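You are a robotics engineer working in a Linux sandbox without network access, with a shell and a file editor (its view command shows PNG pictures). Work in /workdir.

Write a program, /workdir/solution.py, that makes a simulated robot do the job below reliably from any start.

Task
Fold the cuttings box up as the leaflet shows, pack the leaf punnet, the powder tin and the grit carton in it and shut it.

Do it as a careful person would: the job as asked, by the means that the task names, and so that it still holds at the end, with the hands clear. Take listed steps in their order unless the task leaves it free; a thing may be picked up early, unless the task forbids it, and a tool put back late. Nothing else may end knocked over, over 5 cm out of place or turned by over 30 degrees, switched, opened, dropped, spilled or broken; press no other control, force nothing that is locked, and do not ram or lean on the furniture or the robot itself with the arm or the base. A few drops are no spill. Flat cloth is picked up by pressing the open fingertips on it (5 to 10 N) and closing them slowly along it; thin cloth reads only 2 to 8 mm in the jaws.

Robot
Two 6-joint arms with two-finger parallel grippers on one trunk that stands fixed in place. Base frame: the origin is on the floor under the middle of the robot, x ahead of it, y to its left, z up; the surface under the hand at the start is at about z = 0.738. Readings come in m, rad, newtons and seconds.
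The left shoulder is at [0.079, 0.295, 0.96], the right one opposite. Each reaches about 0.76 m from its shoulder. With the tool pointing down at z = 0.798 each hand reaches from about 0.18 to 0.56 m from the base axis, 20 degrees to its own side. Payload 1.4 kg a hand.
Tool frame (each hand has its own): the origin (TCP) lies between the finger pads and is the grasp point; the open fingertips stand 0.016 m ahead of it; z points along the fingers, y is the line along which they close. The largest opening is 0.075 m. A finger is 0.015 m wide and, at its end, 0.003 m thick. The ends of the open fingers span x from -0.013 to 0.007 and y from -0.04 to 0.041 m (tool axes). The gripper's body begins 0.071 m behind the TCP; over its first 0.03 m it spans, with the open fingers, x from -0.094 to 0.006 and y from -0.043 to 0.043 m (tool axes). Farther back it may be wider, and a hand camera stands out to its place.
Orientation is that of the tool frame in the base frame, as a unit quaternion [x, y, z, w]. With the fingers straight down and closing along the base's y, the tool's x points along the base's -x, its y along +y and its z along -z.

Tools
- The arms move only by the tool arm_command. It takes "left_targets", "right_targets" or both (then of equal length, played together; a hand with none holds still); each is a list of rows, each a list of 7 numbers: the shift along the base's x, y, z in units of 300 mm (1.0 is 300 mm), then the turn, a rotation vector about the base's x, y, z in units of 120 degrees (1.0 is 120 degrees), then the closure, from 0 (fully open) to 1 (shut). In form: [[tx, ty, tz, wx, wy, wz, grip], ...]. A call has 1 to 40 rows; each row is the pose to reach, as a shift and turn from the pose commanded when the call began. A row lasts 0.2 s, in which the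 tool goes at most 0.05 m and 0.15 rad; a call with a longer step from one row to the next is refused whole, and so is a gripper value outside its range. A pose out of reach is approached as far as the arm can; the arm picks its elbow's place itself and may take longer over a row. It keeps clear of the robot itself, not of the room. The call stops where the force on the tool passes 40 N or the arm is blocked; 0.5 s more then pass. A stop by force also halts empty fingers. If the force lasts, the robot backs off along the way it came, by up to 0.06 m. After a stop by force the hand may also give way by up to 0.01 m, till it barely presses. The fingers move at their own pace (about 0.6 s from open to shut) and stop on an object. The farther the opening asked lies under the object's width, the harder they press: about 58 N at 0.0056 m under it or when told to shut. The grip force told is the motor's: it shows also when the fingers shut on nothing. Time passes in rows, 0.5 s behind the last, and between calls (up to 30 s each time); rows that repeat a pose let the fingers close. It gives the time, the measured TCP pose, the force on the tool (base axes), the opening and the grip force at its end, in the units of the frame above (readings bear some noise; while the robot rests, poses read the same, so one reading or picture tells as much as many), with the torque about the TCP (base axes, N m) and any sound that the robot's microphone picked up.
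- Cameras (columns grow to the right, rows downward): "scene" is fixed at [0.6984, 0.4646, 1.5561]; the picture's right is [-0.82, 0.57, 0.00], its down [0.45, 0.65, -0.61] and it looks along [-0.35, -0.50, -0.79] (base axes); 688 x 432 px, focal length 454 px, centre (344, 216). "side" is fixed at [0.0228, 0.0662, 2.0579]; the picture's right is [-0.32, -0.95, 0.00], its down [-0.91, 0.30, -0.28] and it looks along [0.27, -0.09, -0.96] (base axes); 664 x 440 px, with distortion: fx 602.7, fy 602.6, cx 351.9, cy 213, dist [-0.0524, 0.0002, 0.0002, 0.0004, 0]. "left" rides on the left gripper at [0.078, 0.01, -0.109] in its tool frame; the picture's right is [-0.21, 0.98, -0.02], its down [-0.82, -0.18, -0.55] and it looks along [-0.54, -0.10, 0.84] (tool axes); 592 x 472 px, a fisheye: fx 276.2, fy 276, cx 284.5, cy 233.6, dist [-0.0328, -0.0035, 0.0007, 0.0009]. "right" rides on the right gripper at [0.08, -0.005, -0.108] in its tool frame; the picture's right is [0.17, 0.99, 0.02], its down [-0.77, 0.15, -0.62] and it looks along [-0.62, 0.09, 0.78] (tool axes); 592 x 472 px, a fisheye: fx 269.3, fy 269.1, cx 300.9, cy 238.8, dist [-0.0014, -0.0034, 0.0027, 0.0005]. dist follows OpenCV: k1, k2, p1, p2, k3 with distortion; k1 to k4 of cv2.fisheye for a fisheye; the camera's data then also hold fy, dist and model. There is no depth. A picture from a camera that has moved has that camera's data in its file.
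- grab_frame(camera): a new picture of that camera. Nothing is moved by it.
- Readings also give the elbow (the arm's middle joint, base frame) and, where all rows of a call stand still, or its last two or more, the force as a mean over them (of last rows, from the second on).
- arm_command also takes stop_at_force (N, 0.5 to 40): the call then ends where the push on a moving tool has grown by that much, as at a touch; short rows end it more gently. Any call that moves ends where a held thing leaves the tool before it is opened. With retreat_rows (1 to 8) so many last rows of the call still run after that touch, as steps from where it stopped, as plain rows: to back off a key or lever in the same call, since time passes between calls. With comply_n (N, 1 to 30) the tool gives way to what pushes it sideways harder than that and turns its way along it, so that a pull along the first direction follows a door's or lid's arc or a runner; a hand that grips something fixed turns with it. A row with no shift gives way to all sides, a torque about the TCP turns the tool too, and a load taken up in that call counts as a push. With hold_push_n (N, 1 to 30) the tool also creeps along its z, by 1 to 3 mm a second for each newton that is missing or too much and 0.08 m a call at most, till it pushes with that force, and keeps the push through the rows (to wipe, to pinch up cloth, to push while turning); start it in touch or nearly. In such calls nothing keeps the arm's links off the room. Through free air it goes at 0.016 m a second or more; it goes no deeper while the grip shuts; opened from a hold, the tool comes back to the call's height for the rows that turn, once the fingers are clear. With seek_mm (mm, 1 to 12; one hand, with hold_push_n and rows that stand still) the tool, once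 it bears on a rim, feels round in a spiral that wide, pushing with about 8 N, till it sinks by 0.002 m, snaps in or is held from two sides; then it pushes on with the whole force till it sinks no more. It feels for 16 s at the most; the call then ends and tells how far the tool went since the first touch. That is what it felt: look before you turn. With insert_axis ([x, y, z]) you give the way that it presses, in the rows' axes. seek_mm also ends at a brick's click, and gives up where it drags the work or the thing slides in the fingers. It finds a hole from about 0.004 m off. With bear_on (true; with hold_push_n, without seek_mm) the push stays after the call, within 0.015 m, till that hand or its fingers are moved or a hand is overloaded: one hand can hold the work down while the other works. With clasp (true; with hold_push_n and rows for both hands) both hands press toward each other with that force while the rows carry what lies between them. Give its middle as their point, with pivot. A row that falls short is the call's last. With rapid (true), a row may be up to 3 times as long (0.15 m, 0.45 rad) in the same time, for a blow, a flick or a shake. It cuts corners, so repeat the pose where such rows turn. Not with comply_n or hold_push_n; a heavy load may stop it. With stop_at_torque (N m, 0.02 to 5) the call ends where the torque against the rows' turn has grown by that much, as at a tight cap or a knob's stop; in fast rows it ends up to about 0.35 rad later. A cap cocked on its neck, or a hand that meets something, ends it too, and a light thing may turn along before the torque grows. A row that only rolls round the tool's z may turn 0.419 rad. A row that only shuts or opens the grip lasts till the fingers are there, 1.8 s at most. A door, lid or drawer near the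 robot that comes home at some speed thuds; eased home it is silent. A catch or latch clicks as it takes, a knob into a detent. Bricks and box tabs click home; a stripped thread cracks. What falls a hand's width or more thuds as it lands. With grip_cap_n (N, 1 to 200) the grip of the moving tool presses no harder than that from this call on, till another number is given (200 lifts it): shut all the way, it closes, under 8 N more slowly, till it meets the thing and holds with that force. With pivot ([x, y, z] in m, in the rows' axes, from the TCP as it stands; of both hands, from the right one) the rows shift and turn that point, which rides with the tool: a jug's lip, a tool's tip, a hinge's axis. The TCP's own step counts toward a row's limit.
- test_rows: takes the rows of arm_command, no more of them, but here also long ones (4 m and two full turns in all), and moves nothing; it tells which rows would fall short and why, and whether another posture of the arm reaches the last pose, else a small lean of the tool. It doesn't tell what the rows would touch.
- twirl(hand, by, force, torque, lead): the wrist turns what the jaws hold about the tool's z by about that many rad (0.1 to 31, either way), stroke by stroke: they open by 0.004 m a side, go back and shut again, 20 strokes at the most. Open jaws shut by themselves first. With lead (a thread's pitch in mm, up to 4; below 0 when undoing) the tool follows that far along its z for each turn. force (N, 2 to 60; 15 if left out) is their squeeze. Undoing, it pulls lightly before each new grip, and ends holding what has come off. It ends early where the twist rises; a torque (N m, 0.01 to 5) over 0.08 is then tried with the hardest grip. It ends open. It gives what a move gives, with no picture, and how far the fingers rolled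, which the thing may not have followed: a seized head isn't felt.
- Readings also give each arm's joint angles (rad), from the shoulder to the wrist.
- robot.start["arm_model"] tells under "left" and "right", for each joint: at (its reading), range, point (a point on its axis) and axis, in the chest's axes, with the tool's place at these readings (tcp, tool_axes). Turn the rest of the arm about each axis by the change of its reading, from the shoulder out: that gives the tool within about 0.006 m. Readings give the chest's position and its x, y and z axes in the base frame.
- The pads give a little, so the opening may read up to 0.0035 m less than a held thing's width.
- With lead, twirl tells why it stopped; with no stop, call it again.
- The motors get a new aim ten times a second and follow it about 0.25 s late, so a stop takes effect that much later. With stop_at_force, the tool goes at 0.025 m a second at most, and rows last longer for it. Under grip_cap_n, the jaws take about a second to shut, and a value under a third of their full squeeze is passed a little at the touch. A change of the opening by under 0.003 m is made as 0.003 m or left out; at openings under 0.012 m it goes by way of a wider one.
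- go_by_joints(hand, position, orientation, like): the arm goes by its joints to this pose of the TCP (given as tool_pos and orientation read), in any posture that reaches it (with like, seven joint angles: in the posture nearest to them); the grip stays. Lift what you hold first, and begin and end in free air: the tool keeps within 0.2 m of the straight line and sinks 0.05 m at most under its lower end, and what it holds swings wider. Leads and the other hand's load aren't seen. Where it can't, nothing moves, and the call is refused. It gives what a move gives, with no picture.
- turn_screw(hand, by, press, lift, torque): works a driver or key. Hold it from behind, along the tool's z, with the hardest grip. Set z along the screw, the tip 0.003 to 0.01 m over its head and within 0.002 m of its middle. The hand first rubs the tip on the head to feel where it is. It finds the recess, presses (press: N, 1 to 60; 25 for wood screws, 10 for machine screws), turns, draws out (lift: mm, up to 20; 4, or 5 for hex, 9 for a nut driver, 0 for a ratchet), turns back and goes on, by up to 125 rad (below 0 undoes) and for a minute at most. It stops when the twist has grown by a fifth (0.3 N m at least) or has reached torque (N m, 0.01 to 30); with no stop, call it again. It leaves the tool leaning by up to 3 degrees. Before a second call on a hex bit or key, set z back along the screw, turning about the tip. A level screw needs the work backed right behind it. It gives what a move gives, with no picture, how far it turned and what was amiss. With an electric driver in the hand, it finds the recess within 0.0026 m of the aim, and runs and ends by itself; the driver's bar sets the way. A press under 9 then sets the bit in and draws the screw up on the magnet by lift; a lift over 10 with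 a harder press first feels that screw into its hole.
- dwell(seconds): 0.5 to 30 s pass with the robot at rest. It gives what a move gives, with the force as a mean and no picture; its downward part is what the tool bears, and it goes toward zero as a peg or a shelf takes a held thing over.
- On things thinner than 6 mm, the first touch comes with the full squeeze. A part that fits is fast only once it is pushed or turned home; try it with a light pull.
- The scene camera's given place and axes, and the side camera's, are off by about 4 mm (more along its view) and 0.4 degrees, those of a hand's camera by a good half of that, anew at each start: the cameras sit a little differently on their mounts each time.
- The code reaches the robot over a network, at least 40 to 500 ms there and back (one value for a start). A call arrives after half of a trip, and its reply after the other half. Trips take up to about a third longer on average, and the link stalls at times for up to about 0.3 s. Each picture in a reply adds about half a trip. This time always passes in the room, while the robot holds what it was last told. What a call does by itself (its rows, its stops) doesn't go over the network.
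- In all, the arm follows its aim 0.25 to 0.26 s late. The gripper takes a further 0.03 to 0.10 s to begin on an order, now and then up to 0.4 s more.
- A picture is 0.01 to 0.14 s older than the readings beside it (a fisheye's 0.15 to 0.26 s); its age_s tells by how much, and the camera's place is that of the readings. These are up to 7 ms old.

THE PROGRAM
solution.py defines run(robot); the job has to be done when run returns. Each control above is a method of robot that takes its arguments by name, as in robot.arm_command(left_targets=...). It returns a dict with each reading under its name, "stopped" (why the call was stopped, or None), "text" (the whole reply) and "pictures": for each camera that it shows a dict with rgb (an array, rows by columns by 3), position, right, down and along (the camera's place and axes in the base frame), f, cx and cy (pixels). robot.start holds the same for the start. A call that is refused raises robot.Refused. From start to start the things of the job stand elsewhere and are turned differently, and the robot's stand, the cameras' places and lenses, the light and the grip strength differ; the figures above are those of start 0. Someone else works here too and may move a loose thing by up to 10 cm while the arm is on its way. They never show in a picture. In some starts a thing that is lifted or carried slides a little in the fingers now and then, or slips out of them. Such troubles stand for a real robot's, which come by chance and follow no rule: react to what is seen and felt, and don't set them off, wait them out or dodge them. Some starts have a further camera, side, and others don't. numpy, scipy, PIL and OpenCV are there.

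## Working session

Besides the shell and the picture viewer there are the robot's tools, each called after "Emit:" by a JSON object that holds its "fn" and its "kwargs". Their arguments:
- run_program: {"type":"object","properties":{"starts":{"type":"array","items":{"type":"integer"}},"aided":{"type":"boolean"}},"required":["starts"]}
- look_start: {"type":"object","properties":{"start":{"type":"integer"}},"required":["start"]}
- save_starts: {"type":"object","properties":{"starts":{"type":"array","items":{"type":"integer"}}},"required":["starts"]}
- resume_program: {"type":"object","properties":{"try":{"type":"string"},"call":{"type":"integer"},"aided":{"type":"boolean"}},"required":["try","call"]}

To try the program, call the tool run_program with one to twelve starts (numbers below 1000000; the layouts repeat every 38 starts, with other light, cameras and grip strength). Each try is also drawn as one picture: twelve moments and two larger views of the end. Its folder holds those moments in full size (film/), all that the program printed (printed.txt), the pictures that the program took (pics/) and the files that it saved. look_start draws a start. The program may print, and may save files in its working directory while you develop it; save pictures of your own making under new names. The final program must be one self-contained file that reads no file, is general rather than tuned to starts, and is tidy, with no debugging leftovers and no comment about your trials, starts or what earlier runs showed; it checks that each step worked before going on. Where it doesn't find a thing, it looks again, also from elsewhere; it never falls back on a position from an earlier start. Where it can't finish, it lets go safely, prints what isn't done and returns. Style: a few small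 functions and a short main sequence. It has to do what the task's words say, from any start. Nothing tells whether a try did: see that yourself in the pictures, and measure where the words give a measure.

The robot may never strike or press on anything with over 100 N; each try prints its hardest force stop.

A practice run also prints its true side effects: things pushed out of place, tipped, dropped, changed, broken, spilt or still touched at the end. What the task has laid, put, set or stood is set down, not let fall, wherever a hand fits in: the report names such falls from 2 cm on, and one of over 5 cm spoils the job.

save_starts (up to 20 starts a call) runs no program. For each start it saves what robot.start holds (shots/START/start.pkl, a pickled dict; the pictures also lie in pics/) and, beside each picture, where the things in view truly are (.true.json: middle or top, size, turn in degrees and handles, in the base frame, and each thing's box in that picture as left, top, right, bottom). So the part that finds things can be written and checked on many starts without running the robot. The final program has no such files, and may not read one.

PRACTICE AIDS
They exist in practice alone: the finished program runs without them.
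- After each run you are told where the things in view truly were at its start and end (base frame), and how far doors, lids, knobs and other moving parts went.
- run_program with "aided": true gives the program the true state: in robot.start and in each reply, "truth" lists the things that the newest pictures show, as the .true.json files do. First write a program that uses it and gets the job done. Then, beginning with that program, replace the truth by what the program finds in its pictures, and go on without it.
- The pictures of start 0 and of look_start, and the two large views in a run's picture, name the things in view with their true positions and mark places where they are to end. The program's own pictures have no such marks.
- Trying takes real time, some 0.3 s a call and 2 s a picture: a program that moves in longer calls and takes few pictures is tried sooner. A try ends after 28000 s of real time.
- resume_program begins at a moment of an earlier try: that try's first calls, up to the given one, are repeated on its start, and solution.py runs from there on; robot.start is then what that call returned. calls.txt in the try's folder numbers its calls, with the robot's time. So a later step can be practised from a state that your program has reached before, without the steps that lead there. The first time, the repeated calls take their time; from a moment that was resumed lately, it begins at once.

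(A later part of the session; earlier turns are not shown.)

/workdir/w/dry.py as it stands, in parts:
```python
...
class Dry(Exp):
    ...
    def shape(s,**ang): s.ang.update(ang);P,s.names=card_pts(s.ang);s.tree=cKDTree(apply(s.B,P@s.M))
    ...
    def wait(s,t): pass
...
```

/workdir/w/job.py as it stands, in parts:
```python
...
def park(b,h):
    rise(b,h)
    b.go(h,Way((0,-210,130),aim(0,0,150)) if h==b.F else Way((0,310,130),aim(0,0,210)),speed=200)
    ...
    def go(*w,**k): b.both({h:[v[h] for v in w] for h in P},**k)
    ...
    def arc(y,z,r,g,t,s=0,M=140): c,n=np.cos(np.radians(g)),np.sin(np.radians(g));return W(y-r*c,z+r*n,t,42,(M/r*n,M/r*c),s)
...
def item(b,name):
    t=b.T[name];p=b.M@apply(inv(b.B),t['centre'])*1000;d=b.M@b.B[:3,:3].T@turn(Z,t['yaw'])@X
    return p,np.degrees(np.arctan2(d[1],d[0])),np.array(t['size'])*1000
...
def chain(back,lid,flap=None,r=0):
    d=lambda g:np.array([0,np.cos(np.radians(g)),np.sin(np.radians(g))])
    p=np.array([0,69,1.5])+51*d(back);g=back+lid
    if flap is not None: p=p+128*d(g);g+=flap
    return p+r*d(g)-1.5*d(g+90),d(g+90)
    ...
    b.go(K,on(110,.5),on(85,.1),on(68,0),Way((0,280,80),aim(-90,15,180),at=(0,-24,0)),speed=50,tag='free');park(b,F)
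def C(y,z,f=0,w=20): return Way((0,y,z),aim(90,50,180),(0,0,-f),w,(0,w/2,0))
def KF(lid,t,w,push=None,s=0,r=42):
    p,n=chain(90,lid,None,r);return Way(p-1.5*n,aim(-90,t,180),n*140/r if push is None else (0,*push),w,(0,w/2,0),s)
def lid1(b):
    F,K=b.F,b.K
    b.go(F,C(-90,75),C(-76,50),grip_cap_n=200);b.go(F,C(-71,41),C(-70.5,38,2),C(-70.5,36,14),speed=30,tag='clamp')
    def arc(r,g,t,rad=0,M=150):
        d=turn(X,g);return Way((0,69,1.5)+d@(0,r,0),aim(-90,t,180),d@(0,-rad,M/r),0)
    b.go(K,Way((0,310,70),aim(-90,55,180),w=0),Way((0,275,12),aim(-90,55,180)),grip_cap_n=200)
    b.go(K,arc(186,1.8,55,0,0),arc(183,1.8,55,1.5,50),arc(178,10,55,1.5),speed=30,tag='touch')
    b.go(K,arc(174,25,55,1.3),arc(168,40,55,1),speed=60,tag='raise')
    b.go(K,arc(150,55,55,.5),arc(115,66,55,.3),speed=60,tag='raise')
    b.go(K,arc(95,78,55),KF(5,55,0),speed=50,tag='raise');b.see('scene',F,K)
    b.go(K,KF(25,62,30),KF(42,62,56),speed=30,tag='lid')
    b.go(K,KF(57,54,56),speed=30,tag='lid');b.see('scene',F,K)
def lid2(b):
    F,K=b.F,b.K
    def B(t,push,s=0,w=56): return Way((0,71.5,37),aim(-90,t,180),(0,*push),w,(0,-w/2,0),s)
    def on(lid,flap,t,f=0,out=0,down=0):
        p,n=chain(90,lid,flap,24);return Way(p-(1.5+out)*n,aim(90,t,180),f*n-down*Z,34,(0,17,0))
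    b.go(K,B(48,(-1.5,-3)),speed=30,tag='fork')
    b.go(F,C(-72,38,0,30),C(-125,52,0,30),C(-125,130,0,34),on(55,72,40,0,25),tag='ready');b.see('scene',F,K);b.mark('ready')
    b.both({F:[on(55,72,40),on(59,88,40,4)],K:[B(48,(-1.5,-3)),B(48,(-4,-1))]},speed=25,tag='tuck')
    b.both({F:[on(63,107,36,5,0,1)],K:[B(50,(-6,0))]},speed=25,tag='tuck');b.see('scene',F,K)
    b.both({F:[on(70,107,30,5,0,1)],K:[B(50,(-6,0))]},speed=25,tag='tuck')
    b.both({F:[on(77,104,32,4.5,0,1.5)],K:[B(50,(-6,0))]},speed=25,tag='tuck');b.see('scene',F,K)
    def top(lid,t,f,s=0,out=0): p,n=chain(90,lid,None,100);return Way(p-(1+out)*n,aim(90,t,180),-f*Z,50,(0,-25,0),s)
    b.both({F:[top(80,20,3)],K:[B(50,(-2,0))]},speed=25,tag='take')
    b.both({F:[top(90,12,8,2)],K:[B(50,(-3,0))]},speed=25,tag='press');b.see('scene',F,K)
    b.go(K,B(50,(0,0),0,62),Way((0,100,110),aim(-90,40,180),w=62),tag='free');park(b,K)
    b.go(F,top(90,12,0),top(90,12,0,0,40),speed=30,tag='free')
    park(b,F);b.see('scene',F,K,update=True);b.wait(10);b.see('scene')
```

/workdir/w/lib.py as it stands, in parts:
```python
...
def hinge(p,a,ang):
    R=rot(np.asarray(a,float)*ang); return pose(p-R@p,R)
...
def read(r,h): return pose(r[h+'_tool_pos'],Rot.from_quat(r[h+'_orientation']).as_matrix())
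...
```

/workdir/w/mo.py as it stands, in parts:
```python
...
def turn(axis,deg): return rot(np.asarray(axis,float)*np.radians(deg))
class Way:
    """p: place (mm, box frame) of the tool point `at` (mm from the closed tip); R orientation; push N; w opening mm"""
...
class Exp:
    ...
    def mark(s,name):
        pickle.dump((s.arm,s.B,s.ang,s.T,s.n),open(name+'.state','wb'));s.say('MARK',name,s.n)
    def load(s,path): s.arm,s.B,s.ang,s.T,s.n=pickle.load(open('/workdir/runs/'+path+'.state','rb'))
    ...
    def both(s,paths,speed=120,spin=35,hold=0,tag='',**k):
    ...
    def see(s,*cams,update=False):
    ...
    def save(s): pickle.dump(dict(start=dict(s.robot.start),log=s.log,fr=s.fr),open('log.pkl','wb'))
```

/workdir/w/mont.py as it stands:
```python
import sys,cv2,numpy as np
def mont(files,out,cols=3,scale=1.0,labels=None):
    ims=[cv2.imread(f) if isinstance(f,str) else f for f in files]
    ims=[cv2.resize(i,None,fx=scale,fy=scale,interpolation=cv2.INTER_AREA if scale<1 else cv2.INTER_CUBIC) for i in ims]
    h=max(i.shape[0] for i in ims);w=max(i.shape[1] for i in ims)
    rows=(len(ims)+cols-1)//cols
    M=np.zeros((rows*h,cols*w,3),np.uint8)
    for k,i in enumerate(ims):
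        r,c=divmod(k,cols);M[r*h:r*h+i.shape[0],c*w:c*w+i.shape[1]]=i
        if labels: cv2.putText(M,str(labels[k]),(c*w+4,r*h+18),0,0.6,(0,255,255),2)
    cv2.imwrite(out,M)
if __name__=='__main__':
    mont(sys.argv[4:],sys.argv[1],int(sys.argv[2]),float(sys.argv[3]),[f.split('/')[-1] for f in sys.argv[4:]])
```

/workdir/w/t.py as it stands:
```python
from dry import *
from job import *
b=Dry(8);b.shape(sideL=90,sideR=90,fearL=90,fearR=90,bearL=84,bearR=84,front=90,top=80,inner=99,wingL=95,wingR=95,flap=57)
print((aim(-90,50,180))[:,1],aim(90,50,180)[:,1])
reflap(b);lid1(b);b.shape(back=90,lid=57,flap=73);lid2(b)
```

Emit:
{"fn": "resume_program", "kwargs": {"try": "050_start8", "call": 224, "aided": true}}

```text
start 8: the program ran to its end; ended at 662 s after 53 calls; force stops 0; side effects: none; picture: runs/051_start8/film.png
truly, at the start (base frame, m): cuttings box middle [0.362, 0.004, 0.738], turned 9.0 degrees; leaf punnet middle [0.302, 0.389, 0.747], turned -18.0 degrees; cuttings box inside top [0.362, 0.005, 0.739], turned 9.0 degrees; powder tin middle [0.399, -0.397, 0.747], turned -16.0 degrees; grit carton middle [0.509, 0.319, 0.746], turned 33.0 degrees; cuttings box left front ear middle [0.271, -0.107, 0.738], turned to -0.0 degrees (shut 90.0, open 0.0); cuttings box left side middle [0.256, -0.013, 0.738], turned to -0.0 degrees (shut 90.0, open 0.0); cuttings box front wall middle [0.377, -0.09, 0.738], turned to -0.0 degrees (shut 90.0, open 0.0); cuttings box lid middle [0.333, 0.186, 0.738], turned to 0.0 degrees (shut 90.0, open 0.0); cuttings box wall top middle [0.381, -0.118, 0.738], turned to -0.0 degrees (shut 90.0, open 0.0); cuttings box left lid wing middle [0.238, 0.174, 0.738], turned to 0.0 degrees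 (shut 90.0, open 0.0); cuttings box back wall middle [0.347, 0.097, 0.738], turned to -0.0 degrees (shut 90.0, open 0.0); cuttings box left back ear middle [0.241, 0.08, 0.738], turned to 0.0 degrees (shut 90.0, open 0.0); cuttings box inner wall middle [0.386, -0.146, 0.738], turned to -0.0 degrees (shut 90.0, open 0.0); cuttings box lid flap middle [0.32, 0.27, 0.738], turned to 0.0 degrees (shut 90.0, open 0.0); cuttings box right lid wing middle [0.427, 0.204, 0.738], turned to 0.0 degrees (shut 90.0, open 0.0)
truly, at the end (base frame, m): cuttings box middle [0.367, 0.002, 0.819], turned 72.0 degrees; leaf punnet middle [0.385, -0.017, 0.827], turned -17.0 degrees; cuttings box inside top [0.365, 0.001, 0.819], turned 72.0 degrees; powder tin middle [0.397, -0.023, 0.763], turned 160.0 degrees; grit carton middle [0.355, -0.008, 0.771], turned 72.0 degrees; cuttings box lid flap middle [0.346, 0.179, 0.814], turned to 48.9 degrees (shut 90.0, open 0.0); cuttings box right lid wing middle [0.296, 0.126, 0.897], turned to 77.3 degrees (shut 90.0, open 0.0); cuttings box lid middle [0.308, 0.11, 0.817], turned to -83.7 degrees (shut 90.0, open 0.0); cuttings box wall top middle [0.414, -0.067, 0.821], turned to 89.4 degrees (shut 90.0, open 0.0); cuttings box left lid wing middle [0.294, 0.122, 0.741], turned to 94.8 degrees (shut 90.0, open 0.0); cuttings box front wall middle [0.425, -0.044, 0.82], turned to 89.4 degrees (shut 90.0, open 0.0); cuttings box inner wall middle [0.418, -0.042, 0.82], turned to 89.8 degrees (shut 90.0, open 0.0); cuttings box right side middle [0.36, -0.02, 0.902], turned to 90.0 degrees (shut 90.0, open 0.0); cuttings box back wall middle [0.284, 0.042, 0.819], turned to -28.5 degrees (shut 90.0, open 0.0); cuttings box right back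 ear middle [0.294, 0.001, 0.873], turned to 83.4 degrees (shut 90.0, open 0.0); cuttings box left side middle [0.358, -0.025, 0.739], turned to 89.8 degrees (shut 90.0, open 0.0)
truly, parts that move: cuttings box left front ear turns from 90 (shut) to 0 (open) degrees: -0 at the start, -0 to 90 on the way, 89.6 at the end; cuttings box left side turns from 90 (shut) to 0 (open) degrees: -0 at the start, -0 to 90 on the way, 89.8 at the end; cuttings box front wall turns from 90 (shut) to 0 (open) degrees: -0 at the start, -0 to 90.5 on the way, 89.4 at the end; cuttings box lid turns from 90 (shut) to 0 (open) degrees: 0 at the start, -140 to 0 on the way, -83.7 at the end; cuttings box wall top turns from 90 (shut) to 0 (open) degrees: -0 at the start, -0 to 91.7 on the way, 89.4 at the end; cuttings box left lid wing turns from 90 (shut) to 0 (open) degrees: 0 at the start, 0 to 95.4 on the way, 94.8 at the end; cuttings box back wall turns from 90 (shut) to 0 (open) degrees: -0 at the start, -53.7 to -0 on the way, -28.5 at the end; cuttings box left back ear turns from 90 (shut) to 0 (open) degrees: 0 at the start, 0 to 83.7 on the way, 83.5 at the end
```

```bash
cd /workdir && ./lg
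```

```text
== runs/051_start8/log.txt
226 hold r want [ 0 145 3] off [ 8 -5 -9] F [-3 3 22] w 0.0 
228 flap l want [ 0 226 25] off [ 0 -6 -2] F [2 2 3] w 46.8 flap=141
229 free l want [ 0 280 80] off [-1 0 1] F [ 4 -1 -1] w 46.8 flap=78
MARK flap 231
233 clamp r want [ 0 -70 36] off [ 4 -7 -13] F [-1 1 10] w 21.1 lid=-2 top=92 flap=76 inner=88
 call 235 ['stopped in row 5 (right hand): the held thing left the tool; the commanded pose is now the measured one']
235 touch l want [ 0 244 32] off [ 5 11 -23] F [1 3 0] w 2.0 lid=-11 flap=51
236 raise l want [ 0 198 109] off [ 1 2 -3] F [ 0 3 -1] w 2.0 lid=-47 front=90 flap=54
237 raise l want [ 0 116 107] off [ 1 1 -6] F [-2 2 0] w 2.0 lid=-110 flap=88 inner=89 back=-7
238 raise l want [ 0 68 95] off [ 2 -3 -9] F [-1 4 -3] w 2.0 lid=-139 flap=111 back=-5
241 box [ 2. -26. 89.] 1.0 69 
242 lid l want [ 0 43 86] off [ -3 -1 -11] F [3 2 2] w 56.1 lid=-140 flap=80 back=-17
243 lid l want [ 0 35 78] off [ -3 3 -12] F [ 0 2 -1] w 56.0 flap=65 wingR=107 back=-19
246 box [ 1. -21. 77.] -6.0 61 
247 fork l want [ 0 72 37] off [-4 4 -8] F [-4 1 -2] w 56.0 wingR=110
248 ready r want [ 0 -72 134] off [ -4 -17 -11] F [ 6 -5 -2] w 34.2 top=90 wingR=83
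251 box [ 4. -13. 131.] 1.0 45 
MARK ready 251
252 tuck r want [ 0 -56 100] off [ -5 -10 -12] F [-1 -3 1] w 34.0 flap=63 wingR=68 back=-33
252 tuck l want [ 0 72 37] off [ 6 0 -5] F [ 1 3 -4] w 55.9 
253 tuck r want [ 0 -52 87] off [-8 2 -6] F [ 3 -4 0] w 33.9 flap=56 wingR=62 back=-50
253 tuck l want [ 0 72 37] off [ 7 -10 3] F [-3 3 -2] w 55.9 
256 box [ -6. 20. 125.] -2.0 64 
257 tuck r want [ 0 -56 72] off [-2 13 1] F [-6 -1 -1] w 33.9 front=90 flap=53 wingR=76 back=-52
257 tuck l want [ 0 72 37] off [ 6 -11 3] F [0 2 0] w 56.0 
258 tuck r want [ 0 -58 57] off [ 2 11 -1] F [0 0 2] w 33.9 flap=52 wingR=77 back=-53
258 tuck l want [ 0 72 37] off [ 5 -13 4] F [1 2 0] w 56.1 
261 box [-24. 12. 99.] 31.0 75 
262 take r want [ 0 -29 72] off [ 3 -9 -12] F [ 2 -1 2] w 49.8 flap=48 back=-50
262 take l want [ 0 72 37] off [ 3 -7 0] F [0 0 1] w 56.1 
263 press r want [ 0 -31 55] off [ 7 -23 -22] F [ 1 -2 3] w 49.8 flap=46 back=-54
263 press l want [ 0 72 37] off [ 5 -7 0] F [1 1 0] w 56.0 
266 box [-27. 17. 93.] 43.0 74 
267 free l want [ 0 100 110] off [-1 -1 0] F [-5 0 -3] w 62.0 lid=-132 flap=42 back=-41
270 free r want [ 0 -31 95] off [ 0 -2 -2] F [-5 1 -2] w 49.8 back=-28
275 box [-10. 45. 82.] 72.0 88 
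277 box [-4. -3. 82.] 72.0 88 
```

```bash
cd /workdir
python - <<'E'
s=open('w/job.py').read()
i=s.index("def C(y,z");j=s.index("def KF(")
s=s[:i]+"def C(y,z,f=0,w=0): return Way((0,y,z),aim(90,60,180),(0,f,-.3*f),w,(0,w/2,0))\n"+s[j:]
s=s.replace("""    b.go(F,C(-90,75),C(-76,50),grip_cap_n=200);b.go(F,C(-71,41),C(-70.5,38,2),C(-70.5,36,14),speed=30,tag='clamp')
""","""    P=lambda z,w,f=0,t=0:Way((0,-65.6,z),aim(0,0,180),(0,f*.3,-f),w,t=t)
    b.go(F,P(80,30),P(32,30));b.go(F,P(32,0,0,1.6),P(32,0,6),tag='clamp',grip_cap_n=15)
""")
s=s.replace("""    b.go(K,KF(25,62,30),KF(42,62,56),speed=30,tag='lid')
    b.go(K,KF(57,54,56),speed=30,tag='lid');b.see('scene',F,K)
""","""    b.go(K,arc(93,75,55,0,100),arc(93,55,55,0,20),speed=50,tag='ease')
    b.go(F,P(32,0),P(32,24),P(70,24),C(-95,65),C(-85,40),tag='round')
    b.both({F:[C(-72,40),C(-72,40,1.5),C(-72,40,3)],K:[arc(93,55,55,0,20),arc(93,75,55),KF(8,55,0)]},speed=40,tag='raise',grip_cap_n=200)
    b.both({F:[C(-72,40,3),C(-72,40,2)],K:[KF(25,62,30),KF(42,62,56)]},speed=30,tag='lid')
    b.both({F:[C(-72,40,1)],K:[KF(57,54,56)]},speed=30,tag='lid');b.see('scene',F,K)
""")
s=s.replace("C(-72,38,0,30),C(-125,52,0,30)","C(-125,52)")
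open('w/job.py','w').write(s)
E
cat > solution.py <<'E'
import sys;sys.path.insert(0,'/workdir/w')
from job import *
def run(robot):
    b=Exp(robot);F,K=b.F,b.K;b.load('051_start8/flap')
    lid1(b);lid2(b)
    b.save()
E
cd w && python t.py | sed -n 8,22p
```

```text
       F arms   99  j4   30  xmin 0.367 card  56 bearL[-20  -6 -15]
       F arms  231  j4   31  xmin 0.282 card  12 inner[-15  15 -10]
clamp  F arms  231  j4   44  xmin 0.282 card   2 top[-24   0 -20]
       K arms  253  j4   28  xmin 0.282 card  17 flap[-20  -6 -15]
touch  K arms  298  j5   32  xmin 0.282 card   1 flap[-20  -6 -15]
raise  K arms  231  j5   32  xmin 0.282 card  14 flap[-28   9 -25]
raise  K arms  157  j5   33  xmin 0.282 card  77 wingL[-71  43 -87]
raise  K arms  113  j5   35  xmin 0.282 card  55 bearL[-20   6 -15]
ease   K arms  121  j5   34  xmin 0.282 card  48 wingL[-71  43 -87]
round  F arms  169  j5   28  xmin 0.282 card   2 top[-24   0 -20]
raise  F arms  266  j5   28  xmin 0.282 card  13 top[-20   6 -15]
raise  K arms  266  j5   34  xmin 0.282 card  48 wingL[-71  43 -87]
lid    F arms  246  j5   28  xmin 0.282 card  13 top[-20   6 -15]
lid    K arms  246  j5   32  xmin 0.282 card  11 bearL[-15  28 -10]
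lid    F arms  239  j5   28  xmin 0.282 card  13 top[-20   6 -15]
```

Emit:
{"fn": "resume_program", "kwargs": {"try": "051_start8", "call": 231, "aided": true}}

```text
start 8: the program ran to its end; ended at 673 s after 49 calls; force stops 0; side effects: none; picture: runs/052_start8/film.png
truly, at the start (base frame, m): cuttings box middle [0.362, 0.004, 0.738], turned 9.0 degrees; leaf punnet middle [0.302, 0.389, 0.747], turned -18.0 degrees; cuttings box inside top [0.362, 0.005, 0.739], turned 9.0 degrees; powder tin middle [0.399, -0.397, 0.747], turned -16.0 degrees; grit carton middle [0.509, 0.319, 0.746], turned 33.0 degrees; cuttings box left front ear middle [0.271, -0.107, 0.738], turned to -0.0 degrees (shut 90.0, open 0.0); cuttings box left side middle [0.256, -0.013, 0.738], turned to -0.0 degrees (shut 90.0, open 0.0); cuttings box front wall middle [0.377, -0.09, 0.738], turned to -0.0 degrees (shut 90.0, open 0.0); cuttings box lid middle [0.333, 0.186, 0.738], turned to 0.0 degrees (shut 90.0, open 0.0); cuttings box wall top middle [0.381, -0.118, 0.738], turned to -0.0 degrees (shut 90.0, open 0.0); cuttings box left lid wing middle [0.238, 0.174, 0.738], turned to 0.0 degrees (shut 90.0, open 0.0); cuttings box back wall middle [0.347, 0.097, 0.738], turned to -0.0 degrees (shut 90.0, open 0.0); cuttings box left back ear middle [0.241, 0.08, 0.738], turned to 0.0 degrees (shut 90.0, open 0.0); cuttings box inner wall middle [0.386, -0.146, 0.738], turned to -0.0 degrees (shut 90.0, open 0.0); cuttings box lid flap middle [0.32, 0.27, 0.738], turned to 0.0 degrees (shut 90.0, open 0.0); cuttings box right lid wing middle [0.427, 0.204, 0.738], turned to 0.0 degrees (shut 90.0, open 0.0)
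truly, at the end (base frame, m): cuttings box middle [0.375, -0.074, 0.738], turned 1.0 degrees; leaf punnet middle [0.399, -0.09, 0.75], turned -86.0 degrees; cuttings box inside top [0.375, -0.072, 0.739], turned 1.0 degrees; powder tin middle [0.339, -0.11, 0.75], turned 45.0 degrees; grit carton middle [0.339, -0.066, 0.749], turned 0.0 degrees; cuttings box wall top middle [0.376, -0.14, 0.79], turned to 80.3 degrees (shut 90.0, open 0.0); cuttings box front wall middle [0.376, -0.143, 0.764], turned to 89.5 degrees (shut 90.0, open 0.0); cuttings box inner wall middle [0.376, -0.136, 0.765], turned to 98.7 degrees (shut 90.0, open 0.0); cuttings box right side middle [0.457, -0.072, 0.764], turned to 90.0 degrees (shut 90.0, open 0.0); cuttings box left side middle [0.294, -0.075, 0.764], turned to 89.9 degrees (shut 90.0, open 0.0); cuttings box lid middle [0.373, 0.043, 0.817], turned to 74.3 degrees (shut 90.0, open 0.0); cuttings box lid flap middle [0.374, 0.021, 0.884], turned to 78.5 degrees (shut 90.0, open 0.0); cuttings box right lid wing middle [0.449, 0.025, 0.82], turned to 96.4 degrees (shut 90.0, open 0.0); cuttings box left lid wing middle [0.299, 0.022, 0.82], turned to 96.1 degrees (shut 90.0, open 0.0); cuttings box right back ear middle [0.428, -0.012, 0.763], turned to 100.1 degrees (shut 90.0, open 0.0); cuttings box left back ear middle [0.321, -0.006, 0.763], turned to 83.8 degrees (shut 90.0, open 0.0)
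truly, parts that move: cuttings box left front ear turns from 90 (shut) to 0 (open) degrees: -0 at the start, -0 to 90 on the way, 89.6 at the end; cuttings box left side turns from 90 (shut) to 0 (open) degrees: -0 at the start, -0 to 90 on the way, 89.9 at the end; cuttings box front wall turns from 90 (shut) to 0 (open) degrees: -0 at the start, -0 to 90.5 on the way, 89.5 at the end; cuttings box lid turns from 90 (shut) to 0 (open) degrees: 0 at the start, 0 to 123.8 on the way, 74.3 at the end; cuttings box wall top turns from 90 (shut) to 0 (open) degrees: -0 at the start, -0 to 80.6 on the way, 80.3 at the end; cuttings box left lid wing turns from 90 (shut) to 0 (open) degrees: 0 at the start, 0 to 164.8 on the way, 96.1 at the end; cuttings box back wall turns from 90 (shut) to 0 (open) degrees: -0 at the start, -0 to 38.7 on the way, 16.9 at the end; cuttings box left back ear turns from 90 (shut) to 0 (open) degrees: 0 at the start, 0 to 127.3 on the way, 83.8 at the end
```

```bash
cd /workdir && ./lg
```

```text
== runs/052_start8/log.txt
233 clamp r want [ 0 -66 32] off [ 3 1 -4] F [-4 1 4] w 9.0 
235 touch l want [ 0 244 32] off [3 0 2] F [-4 2 -4] w 0.0 lid=6 flap=79
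236 raise l want [ 0 198 109] off [2 0 2] F [-2 3 -1] w 0.0 lid=38
237 raise l want [ 0 116 107] off [ 5 -2 -1] F [-2 2 0] w 0.0 lid=85 back=8
238 raise l want [ 0 68 95] off [-5 -1 6] F [0 3 3] w 0.0 lid=88 front=90 wingL=108 wingR=104 back=30 bearR=126
241 box [ 1. -7. 1.] 1.0 0 
242 ease l want [ 0 122 78] off [ 5 1 -3] F [5 0 2] w 0.0 lid=63 wingL=95 wingR=96 back=17
243 round r want [ 0 -85 40] off [2 1 0] F [ 1 -1 1] w 0.0 front=90 bearR=84
244 raise r want [ 0 -72 40] off [ 2 0 -2] F [ 0 -3 0] w 0.0 lid=81 front=90 wingL=106 wingR=102 back=39 bearR=128 bearL=119
244 raise l want [ 0 66 95] off [-5 1 6] F [4 5 2] w 0.0 
245 lid r want [ 0 -72 40] off [ 1 -1 -2] F [-2 -3 -1] w 0.0 lid=123 wingL=165 wingR=117 back=29 bearR=164 bearL=120
245 lid l want [ 0 43 86] off [-2 -1 14] F [ 4 6 10] w 55.4 
246 lid r want [ 0 -72 40] off [ 1 -1 -1] F [ 1 -1 0] w 0.0 wingR=113 bearR=166
246 lid l want [ 0 35 78] off [-3 0 19] F [2 5 7] w 55.4 
249 box [-1. -4. 1.] 2.0 0 wingR=112 bearR=167
250 fork l want [ 0 72 37] off [-3 -5 13] F [-4 2 4] w 55.6 wingR=110
251 ready r want [ 0 -72 134] off [-2 1 1] F [ 1 -1 -3] w 34.0 back=28
254 box [-1. -4. 1.] 2.0 0 
MARK ready 254
255 tuck r want [ 0 -56 100] off [ 4 6 -4] F [ 1 -1 1] w 34.0 lid=120 front=90 wingL=142 wingR=107 back=17 bearR=161 bearL=124
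255 tuck l want [ 0 72 37] off [ -3 -12 14] F [-3 2 3] w 55.9 
256 tuck r want [ 0 -52 87] off [-1 16 3] F [ 6 -2 1] w 34.0 lid=117 wingL=137 bearR=160 bearL=125
256 tuck l want [ 0 72 37] off [ -1 -19 17] F [-1 0 4] w 55.9 
259 box [ -3. -30. 1.] 1.0 0 
260 tuck r want [ 0 -56 72] off [-1 18 9] F [ 2 -1 2] w 34.0 flap=83
260 tuck l want [ 0 72 37] off [ -1 -19 17] F [0 2 3] w 55.9 
261 tuck r want [ 0 -58 57] off [-2 18 11] F [ 6 -2 3] w 34.2 lid=124 flap=98 wingL=140 back=11 bearR=161
261 tuck l want [ 0 72 37] off [ -1 -19 17] F [0 2 2] w 55.9 
264 box [ -3. -30. 1.] 1.0 0 
265 take r want [ 0 -29 72] off [ 3 -7 -9] F [ 1 -1 0] w 50.0 lid=119 flap=79 wingL=132 bearR=158 bearL=127
265 take l want [ 0 72 37] off [-1 -9 9] F [-1 1 3] w 55.9 
266 press r want [ 0 -31 55] off [ 2 -4 -8] F [4 0 6] w 49.7 flap=83
266 press l want [ 0 72 37] off [ 0 -10 9] F [-1 1 2] w 55.9 
269 box [ -3. -29. 1.] 1.0 0 
270 free l want [ 0 100 110] off [-1 0 2] F [ 0 -1 -3] w 61.7 lid=80 flap=78 wingL=96 wingR=96 bearR=100
273 free r want [ 0 -31 95] off [-2 0 3] F [ 2 0 -1] w 50.0 
278 box [ -3. -31. 1.] 1.0 0 
280 box [-0. -0. 1.] 1.0 0 
```

```bash
cd /workdir
python - <<'E'
s=open('w/job.py').read()
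i=s.index("    def arc(r,g,t,rad=0,M=150):");j=s.index("    b.both({F:[C(-72,40,3),C(-72,40,2)]")
s=s[:i]+'''    def arc(r,g,t,rad=0,M=160,y=69):
        d=turn(X,g);return Way((0,y,1.5)+d@(0,r,0),aim(-90,t,180),d@(0,-rad,M/r),0)
    b.go(K,Way((0,310,70),aim(-90,55,180),w=0),Way((0,275,12),aim(-90,55,180)),grip_cap_n=200)
    b.go(K,arc(135,2.5,55,0,0,120),arc(132,2.5,55,1.5,50,120),arc(126,14,57,1.5,140,120),speed=30,tag='touch')
    b.go(K,arc(100,28,62,1.5,120,120),arc(55,36,65,1,60,120),speed=60,tag='under')
    b.go(K,arc(24,38,65,1,30,120),speed=40,tag='under')
    b.go(K,arc(69,30,65,.7),arc(69,55,62,.7),speed=40,tag='raise')
    b.go(K,arc(69,85,60,.7),arc(69,85,60,.7),speed=40,tag='raise');b.see('scene',F,K)
    b.go(K,arc(69,68,60,.5,120),arc(69,46,60,0,0),speed=50,tag='ease')
    b.go(F,P(32,0),P(32,24),P(70,24),C(-95,65),C(-85,40),tag='round');b.mark('round')
    b.both({F:[C(-72,40),C(-72,40,2),C(-72,40,3)],K:[arc(76,50,60,0,20),arc(82,75,60,.7),KF(28,60,0)]},speed=40,tag='raise',grip_cap_n=200)
'''+s[j:]
s=s.replace("K:[KF(25,62,30),KF(42,62,56)]","K:[KF(32,62,30),KF(44,62,56)]")
open('w/job.py','w').write(s)
E
cd w && python t.py | sed -n 8,22p
```

```text
       F arms   99  j4   30  xmin 0.367 card  56 bearL[-20  -6 -15]
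       F arms  231  j4   31  xmin 0.282 card  12 inner[-15  15 -10]
clamp  F arms  231  j4   44  xmin 0.282 card   2 top[-24   0 -20]
       K arms  253  j4   28  xmin 0.282 card  17 flap[-20  -6 -15]
touch  K arms  300  j5   30  xmin 0.282 card   1 flap[-20  -6 -15]
under  K arms  239  j5   22  xmin 0.282 card   1 flap[-25  43 -87]
under  K arms  223  j5   23  xmin 0.282 card   1 wingL[-74  22 -80]
raise  K arms  173  j5   22  xmin 0.282 card   2 wingL[-72  22 -85]
raise  K arms  135  j5   29  xmin 0.282 card  22 wingL[-71  43 -87]
ease   K arms  145  j5   30  xmin 0.282 card  13 wingL[-71  43 -87]
round  F arms  180  j5   28  xmin 0.282 card   2 top[-24   0 -20]
raise  F arms  253  j5   28  xmin 0.282 card  13 top[-20   6 -15]
raise  K arms  253  j5   30  xmin 0.282 card  18 wingL[-71  43 -87]
lid    F arms  244  j5   28  xmin 0.282 card  13 top[-20   6 -15]
lid    K arms  244  j5   32  xmin 0.282 card  10 bearL[-15  28 -10]
```

Emit:
{"fn": "resume_program", "kwargs": {"try": "051_start8", "call": 231, "aided": true}}

```text
start 8: the program ran to its end; ended at 676 s after 50 calls; force stops 0; side effects: none; picture: runs/053_start8/film.png
truly, at the start (base frame, m): cuttings box middle [0.362, 0.004, 0.738], turned 9.0 degrees; leaf punnet middle [0.302, 0.389, 0.747], turned -18.0 degrees; cuttings box inside top [0.362, 0.005, 0.739], turned 9.0 degrees; powder tin middle [0.399, -0.397, 0.747], turned -16.0 degrees; grit carton middle [0.509, 0.319, 0.746], turned 33.0 degrees; cuttings box left front ear middle [0.271, -0.107, 0.738], turned to -0.0 degrees (shut 90.0, open 0.0); cuttings box left side middle [0.256, -0.013, 0.738], turned to -0.0 degrees (shut 90.0, open 0.0); cuttings box front wall middle [0.377, -0.09, 0.738],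 turned to -0.0 degrees (shut 90.0, open 0.0); cuttings box lid middle [0.333, 0.186, 0.738], turned to 0.0 degrees (shut 90.0, open 0.0); cuttings box wall top middle [0.381, -0.118, 0.738], turned to -0.0 degrees (shut 90.0, open 0.0); cuttings box left lid wing middle [0.238, 0.174, 0.738], turned to 0.0 degrees (shut 90.0, open 0.0); cuttings box back wall middle [0.347, 0.097, 0.738], turned to -0.0 degrees (shut 90.0, open 0.0); cuttings box left back ear middle [0.241, 0.08, 0.738], turned to 0.0 degrees (shut 90.0, open 0.0); cuttings box inner wall middle [0.386, -0.146, 0.738], turned to -0.0 degrees (shut 90.0, open 0.0); cuttings box lid flap middle [0.32, 0.27, 0.738], turned to 0.0 degrees (shut 90.0, open 0.0); cuttings box right lid wing middle [0.427, 0.204, 0.738], turned to 0.0 degrees (shut 90.0, open 0.0)
truly, at the end (base frame, m): cuttings box middle [0.377, -0.05, 0.738], turned 0.0 degrees; leaf punnet middle [0.409, -0.049, 0.75], turned -89.0 degrees; cuttings box inside top [0.377, -0.048, 0.739], turned 0.0 degrees; powder tin middle [0.339, -0.076, 0.75], turned 43.0 degrees; grit carton middle [0.342, -0.024, 0.749], turned 1.0 degrees; cuttings box wall top middle [0.377, -0.116, 0.79], turned to 80.6 degrees (shut 90.0, open 0.0); cuttings box front wall middle [0.377, -0.119, 0.764], turned to 89.5 degrees (shut 90.0, open 0.0); cuttings box inner wall middle [0.377, -0.112, 0.765], turned to 98.5 degrees (shut 90.0, open 0.0); cuttings box lid middle [0.376, 0.061, 0.839], turned to 38.0 degrees (shut 90.0, open 0.0); cuttings box lid flap middle [0.376, 0.047, 0.908], turned to 78.1 degrees (shut 90.0, open 0.0); cuttings box left lid wing middle [0.3, 0.042, 0.844], turned to 92.8 degrees (shut 90.0, open 0.0); cuttings box right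 lid wing middle [0.452, 0.043, 0.844], turned to 94.0 degrees (shut 90.0, open 0.0); cuttings box right side middle [0.459, -0.049, 0.764], turned to 89.5 degrees (shut 90.0, open 0.0); cuttings box left side middle [0.295, -0.05, 0.764], turned to 89.5 degrees (shut 90.0, open 0.0); cuttings box back wall middle [0.376, 0.037, 0.756], turned to 46.2 degrees (shut 90.0, open 0.0); cuttings box left back ear middle [0.323, 0.017, 0.764], turned to 86.3 degrees (shut 90.0, open 0.0)
truly, parts that move: cuttings box left front ear turns from 90 (shut) to 0 (open) degrees: -0 at the start, -0 to 90 on the way, 89.6 at the end; cuttings box left side turns from 90 (shut) to 0 (open) degrees: -0 at the start, -0 to 90 on the way, 89.5 at the end; cuttings box front wall turns from 90 (shut) to 0 (open) degrees: -0 at the start, -0 to 90.5 on the way, 89.5 at the end; cuttings box lid turns from 90 (shut) to 0 (open) degrees: 0 at the start, 0 to 80.9 on the way, 38 at the end; cuttings box wall top turns from 90 (shut) to 0 (open) degrees: -0 at the start, -0 to 80.9 on the way, 80.6 at the end; cuttings box left lid wing turns from 90 (shut) to 0 (open) degrees: 0 at the start, 0 to 95.4 on the way, 92.8 at the end; cuttings box back wall turns from 90 (shut) to 0 (open) degrees: -0 at the start, -0 to 90.5 on the way, 46.2 at the end; cuttings box left back ear turns from 90 (shut) to 0 (open) degrees: 0 at the start, 0 to 90.1 on the way, 86.3 at the end
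```

```bash
cd /workdir && ./lg
```

```text
== runs/053_start8/log.txt
233 clamp r want [ 0 -66 32] off [ 4 2 -4] F [-1 -1 6] w 9.0 inner=100
235 touch l want [ 0 242 32] off [4 2 0] F [-1 4 -1] w 0.0 lid=6 flap=79
236 under l want [ 0 164 34] off [-13 27 -12] F [ 1 15 4] w 0.0 lid=10 front=90 top=81 flap=78
237 under l want [ 0 139 16] off [0 6 3] F [2 5 5] w 0.0 lid=27 flap=82 back=6
238 raise l want [ 0 109 58] off [2 1 0] F [-5 4 -5] w 0.0 flap=78 back=34 bearR=85 bearL=85
239 raise l want [ 0 75 70] off [-2 -1 0] F [-3 1 0] w 0.0 lid=21 back=64 bearR=88 bearL=88
242 box [ -3. -20. 1.] 1.0 0 
243 ease l want [ 0 117 51] off [-1 1 -1] F [-1 0 -2] w 0.0 lid=14 back=38 bearR=86 bearL=86
244 round r want [ 0 -85 40] off [2 1 0] F [1 0 2] w 0.0 front=90 inner=99
MARK round 244
245 raise r want [ 0 -72 40] off [ 1 1 -1] F [-1 -2 0] w 0.0 lid=24 back=90 bearR=90 bearL=90
245 raise l want [ 0 52 91] off [ 0 -1 -2] F [-1 3 0] w 0.0 
246 lid r want [ 0 -72 40] off [ 2 0 -1] F [ 0 -2 -1] w 0.0 front=90
246 lid l want [ 0 42 85] off [-1 -1 22] F [ 2 6 10] w 55.4 
247 lid r want [ 0 -72 40] off [ 2 -1 -1] F [ 0 -1 -1] w 0.0 lid=46
247 lid l want [ 0 35 78] off [-1 -2 4] F [4 2 4] w 56.0 
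250 box [-3. -4. 1.] 1.0 0 
251 fork l want [ 0 72 37] off [-2 -2 3] F [0 1 0] w 56.1 lid=48
252 ready r want [ 0 -72 134] off [-3 1 2] F [-3 -1 -1] w 34.0 
255 box [-3. -4. 1.] 1.0 0 
MARK ready 255
256 tuck r want [ 0 -56 100] off [-1 2 5] F [-1 -3 5] w 34.0 lid=60 front=90 flap=80 back=83
256 tuck l want [ 0 72 37] off [-1 -2 3] F [-6 3 -2] w 56.1 
257 tuck r want [ 0 -52 87] off [-1 5 20] F [ 2 -10 8] w 33.9 lid=62 flap=81 back=82 bearR=89 bearL=89
257 tuck l want [ 0 72 37] off [-1 0 2] F [0 6 2] w 56.3 
260 box [-3. -3. 4.] 1.0 3 
261 tuck r want [ 0 -56 72] off [ 0 -6 13] F [ 5 -13 7] w 33.5 lid=81 flap=67 wingL=93 wingR=94 back=86
261 tuck l want [ 0 72 37] off [-1 4 2] F [0 7 2] w 56.3 
262 tuck r want [ 0 -58 57] off [-2 0 12] F [-1 -6 9] w 34.2 lid=74 front=90 flap=83
262 tuck l want [ 0 72 37] off [-1 -1 2] F [0 5 1] w 56.3 
265 box [-2. 0. 1.] 2.0 0 
266 take r want [ 0 -29 72] off [ 1 10 9] F [ 6 -1 6] w 50.3 lid=72 front=90 flap=95 back=89
266 take l want [ 0 72 37] off [ 1 -2 1] F [0 1 1] w 55.9 
267 press r want [ 0 -31 55] off [ 1 14 23] F [ 2 -2 15] w 50.4 lid=76 flap=91 back=86
267 press l want [ 0 72 37] off [ 1 -1 1] F [2 3 1] w 56.1 
270 box [-2. -1. 1.] 1.0 0 
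271 free l want [ 0 100 110] off [-1 -1 3] F [-5 -1 -2] w 62.2 
274 free r want [ 0 -31 95] off [-1 4 5] F [-2 2 0] w 50.1 lid=66 flap=78 back=88
279 box [-1. -7. 1.] 0.0 0 bearL=86
281 box [ 0. -0. 1.] 0.0 0 
```

```bash
cd /workdir && ls runs/053_start8/pics | grep png | tr '\n' ' ' && python w/mont.py /tmp/m.png 3 0.8 $(ls runs/053_start8/pics/*right.png | sed -n 1,6p)
```

```text
295_scene.png 296_right.png 297_left.png 303_scene.png 304_right.png 305_left.png 308_scene.png 309_right.png 310_left.png 313_scene.png 314_right.png 315_left.png 318_scene.png 319_right.png 320_left.png 323_scene.png 324_right.png 325_left.png 332_scene.png 333_right.png 334_left.png 336_scene.png 
```

View /tmp/m.png

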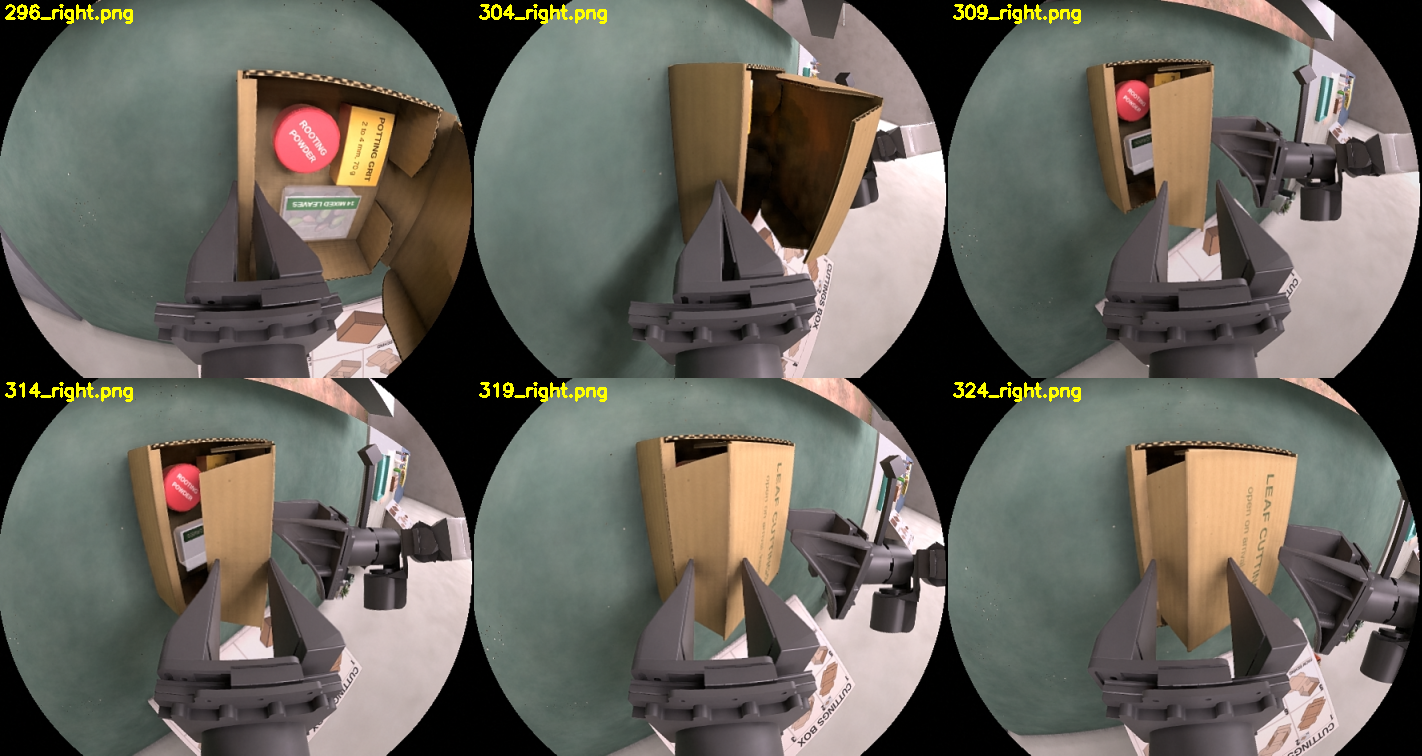

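```bash
cd /workdir
python - <<'E'
s=open('w/job.py').read()
i=s.index("def lid1(b):")
s=s[:i]+'''def lid1(b):
    F,K=b.F,b.K
    P=lambda z,w,f=0,t=0:Way((-20,-66,z),aim(0,0,180),(0,0,-f),w,t=t)
    b.go(F,P(80,30),P(32,30));b.go(F,P(32,0,0,1.6),P(32,0,8),tag='clamp',grip_cap_n=20)
    def on(g,w=0,z=0,f=0,t=0): d=turn(X,g);return Way((75,69,1.5+z)+d@(0,130,26),aim(-90,12-g*.2,270),d@(0,.5,1.2)*f,w,t=t)
    b.go(K,on(0,26,50),on(0,26));b.go(K,on(0,t=1.6),tag='pinch',grip_cap_n=12)
    b.go(K,on(15,f=1),on(35,f=1),speed=60,tag='raise')
    b.go(K,on(52,f=1),on(70,f=1),on(70,f=1,t=4),speed=60,tag='raise');b.see('scene',F,K)
    b.go(K,on(55,f=.7),on(41),on(41,20,t=1),on(41,20,40),speed=60,tag='ease')
    def arc(r,g,t,f=1): d=turn(X,g);return Way((0,69,1.5)+d@(0,r,0),aim(-90,t,180),d@(0,-.7,160/r)*f,56,(0,28,0))
    b.go(K,Way((90,300,160),aim(-90,30,220)),Way((0,290,80),aim(-90,65,180),w=56,at=(0,28,0)),grip_cap_n=200)
    b.go(F,P(32,0),P(32,24),P(70,24),C(-95,65),C(-85,40),tag='round');b.mark('round')
def lid15(b):
    F,K=b.F,b.K
    def arc(r,g,t,f=1): d=turn(X,g);return Way((0,69,1.5)+d@(0,r,0),aim(-90,t,180),d@(0,-.7,160/r)*f,56,(0,28,0))
    b.both({F:[C(-80,40),C(-72,40,1)],K:[arc(150,27,65,0),arc(95,41,65,.3)]},speed=50,tag='under',grip_cap_n=200)
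    b.both({F:[C(-72,40,2),C(-72,40,2)],K:[arc(84,55,63),arc(82,75,60)]},speed=40,tag='raise')
    b.both({F:[C(-72,40,3)],K:[KF(28,60,56)]},speed=40,tag='raise')
    b.both({F:[C(-72,40,2),C(-72,40,1)],K:[KF(44,58,56),KF(57,52,56)]},speed=30,tag='lid')
def lid2(b):
    F,K=b.F,b.K
    def B(t,push,s=0,w=56): return Way((0,71.5,37),aim(-90,t,180),(0,*push),w,(0,-w/2,0),s)
    def on(lid,flap,t,f=0,down=0):
        p,n=chain(90,lid,flap,25);return Way(p-1.5*n,aim(90,t,180),f*n-down*Z,46,(0,23,0))
    b.go(K,B(46,(-1.5,-3.5)),speed=30,tag='fork')
    b.go(F,C(-125,52),C(-115,155,0,46),on(32,78,50),tag='ready');b.see('scene',F,K);b.mark('ready')
    b.both({F:[on(45,78,50),on(54,80,50,1.5),on(59,90,50,4)],K:[B(46,(-1.5,-3.5)),B(46,(-2.5,-3)),B(46,(-5,-2))]},speed=30,tag='tuck')
    b.both({F:[on(63,107,46,5,1)],K:[B(46,(-6.5,-2))]},speed=25,tag='tuck');b.see('scene',F,K)
    b.both({F:[on(70,107,40,5,1)],K:[B(46,(-6.5,-2))]},speed=25,tag='tuck')
    b.both({F:[on(76,104,29,4.5,1.5)],K:[B(46,(-6,-2))]},speed=25,tag='tuck');b.see('scene',F,K)
    def top(lid,t,f,s=0,out=0,w=64): p,n=chain(90,lid,None,88);return Way(p-(1+out)*n,aim(90,t,180),-f*Z,w,(0,-w/2,0),s)
    b.both({F:[top(77,14,2.5,w=46),top(79,12,3)],K:[B(46,(-2.5,-1))]*2},speed=25,tag='take')
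    b.both({F:[top(90,12,8,2),top(90,12,8,5)],K:[B(46,(-3,0))]*2},speed=25,tag='press');b.see('scene',F,K)
    b.go(K,B(46,(0,0),0,62),Way((0,100,110),aim(-90,40,180),w=62),tag='free');park(b,K)
    b.go(F,top(90,12,0),top(90,12,0,0,40),speed=30,tag='free')
    park(b,F);b.see('scene',F,K,update=True);b.wait(10);b.see('scene')
'''
open('w/job.py','w').write(s)
E
sed -i 's/lid1(b);lid2(b)/lid1(b);lid15(b);lid2(b)/' solution.py
cat > w/t.py <<'E'
from dry import *
from job import *
b=Dry(8);b.shape(sideL=90,sideR=90,fearL=90,fearR=90,bearL=84,bearR=84,front=90,top=80,inner=99,wingL=95,wingR=95,flap=77,back=41)
lid1(b);lid15(b);b.shape(back=90,lid=50);lid2(b)
E
cd w && python t.py
```

```text
       F arms  230  j4   31  xmin 0.302 card  11 inner[-15  15 -10]
clamp  F arms  230  j4   41  xmin 0.302 card   1 fearL[-20   0 -15]
       K arms  156  j4   33  xmin 0.260 card   0 lid[-35  13 -50]
pinch  K arms  156  j3   43  xmin 0.260 card   0 wingR[-62   0 -65]
raise  K arms   95  j4   44  xmin 0.260 card   0 flap[ -9  35 -87]
raise  K arms    8  j4   26  xmin 0.284 card   1 wingR[  6   0 -25]
ease   K arms   20  j4   28  xmin 0.276 card   2 wingR[  6   0 -25]
       K arms  102  j4   21  xmin 0.249 card   5 flap[  6  16 -15]
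round  F arms  331  j5   28  xmin 0.282 card   1 fearL[-20   0 -15]
under  F arms  343  j5   28  xmin 0.282 card  13 top[-20   6 -15]
under  K arms  343  j5   23  xmin 0.282 card   0 lid[  6 -50 -75]
raise  F arms  291  j5   28  xmin 0.282 card  13 top[-20   6 -15]
raise  K arms  291  j5   24  xmin 0.282 card   0 lid[  6 -28 -85]
raise  F arms  253  j5   28  xmin 0.282 card  13 top[-20   6 -15]
raise  K arms  253  j5   31  xmin 0.282 card   0 lid[  6  35 -87]
lid    F arms  239  j5   28  xmin 0.282 card  13 top[-20   6 -15]
lid    K arms  239  j5   36  xmin 0.282 card   0 lid[   6   35 -117]
fork   K arms  237  j5   49  xmin 0.282 card   1 lid[  6 -32  -5]
ready  F arms  137  j5   28  xmin 0.282 card  24 top[-20   6 -15]
tuck   F arms  144  j5   39  xmin 0.372 card   1 lid[ 6 23  0]
tuck   K arms  144  j5   46  xmin 0.282 card   1 lid[  6 -32  -5]
tuck   F arms  175  j5   41  xmin 0.372 card   1 flap[-10  23 -10]
tuck   K arms  175  j5   45  xmin 0.282 card   1 lid[  6 -32  -5]
tuck   F arms   55  j5   46  xmin 0.282 card   1 flap[-28  23 -25]
tuck   K arms   55  j5   45  xmin 0.282 card   1 lid[  6 -32  -5]
tuck   F arms   47  j5   54  xmin 0.282 card   1 flap[ -8  23 -50]
tuck   K arms   47  j5   46  xmin 0.282 card   1 lid[  6 -32  -5]
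take   F arms   45  j4   46  xmin 0.372 card   1 lid[-38  37 -45]
take   K arms   45  j5   46  xmin 0.282 card   1 lid[  6 -32  -5]
press  F arms   46  j4   48  xmin 0.282 card   1 lid[  6  49 -55]
press  K arms   46  j5   46  xmin 0.282 card   1 lid[  6 -32  -5]
free   K arms   42  j5   47  xmin 0.282 card   2 lid[  6 -35  -5]
       K arms  134  j5   51  xmin 0.372 card  64 lid[  6 -31   0]
       K arms  140  j4   30  xmin 0.352 card  71 lid[ -7 -33   0]
free   F arms  249  j4   42  xmin 0.282 card   1 flap[-57  32 -60]
       F arms  251  j4   42  xmin 0.372 card   1 lid[  6  32 -40]
       F arms  259  j4   30  xmin 0.352 card   1 flap[  6  38 -15]
```

```bash
cd /workdir/w && cat > /tmp/s.py <<'E'
import sys;sys.path.insert(0,'/workdir/w')
from dry import *
from job import *
for fx,ft,kx in((-20,0,75),(-45,0,75),(-45,12,75),(0,0,75),(45,0,75),(45,-15,75),(45,0,-75),(45,-15,-75),(0,-15,-75)):
  b=Dry(8);b.quiet=True;F,K=b.F,b.K
  b.go(F,Way((fx,-66,32),aim(0,ft,180),w=9))
  def on(g): d=turn(X,g);return Way((kx,69,1.5)+d@(0,130,26),aim(-90,12-g*.2,270),w=3)
  b.go(K,on(0));print(fx,ft,kx,[(g,round(r[0]*1000),round(np.degrees(r[1][K]['lim'][0])),r[1][K]['lim'][1].item()) for g in(55,62,70) for r in[b.go(K,on(g))]])
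E
python /tmp/s.py
```

```text
-20 0 75 [(55, 47, 33, 4), (62, 28, 29, 4), (70, 8, 26, 4)]
-45 0 75 [(55, 57, 33, 4), (62, 38, 29, 4), (70, 17, 26, 4)]
-45 12 75 [(55, 69, 33, 4), (62, 50, 29, 4), (70, 28, 26, 4)]
0 0 75 [(55, 38, 33, 4), (62, 20, 29, 4), (70, -1, 26, 4)]
45 0 75 [(55, 22, 33, 4), (62, 3, 29, 4), (70, -19, 26, 4)]
45 -15 75 [(55, 18, 33, 4), (62, 8, 29, 4), (70, -12, 26, 4)]
45 0 -75 [(55, 20, 16, 4), (62, 2, 11, 4), (70, -18, 3, 4)]
45 -15 -75 [(55, 21, 16, 4), (62, 5, 11, 4), (70, -10, 3, 4)]
0 -15 -75 [(55, 21, 16, 4), (62, 3, 11, 4), (70, -18, 3, 4)]
```

```bash
cd /workdir && python - <<'E'
s=open('w/job.py').read()
s=s.replace("Way((-20,-66,z),aim(0,0,180)","Way((-38,-66,z),aim(0,12,180)")
s=s.replace("on(70,f=1),on(70,f=1,t=4)","on(64,f=1),on(64,f=1,t=6)").replace("on(55,f=.7),on(41),on(41,20,t=1),on(41,20,40)","on(50,f=.7),on(37),on(37,20,t=1),on(37,20,40)")
s=s.replace("arc(150,27,65,0),arc(95,41,65,.3)","arc(150,24,65,0),arc(95,38,65,.3)")
open('w/job.py','w').write(s)
E
```

```text
(no output)
```

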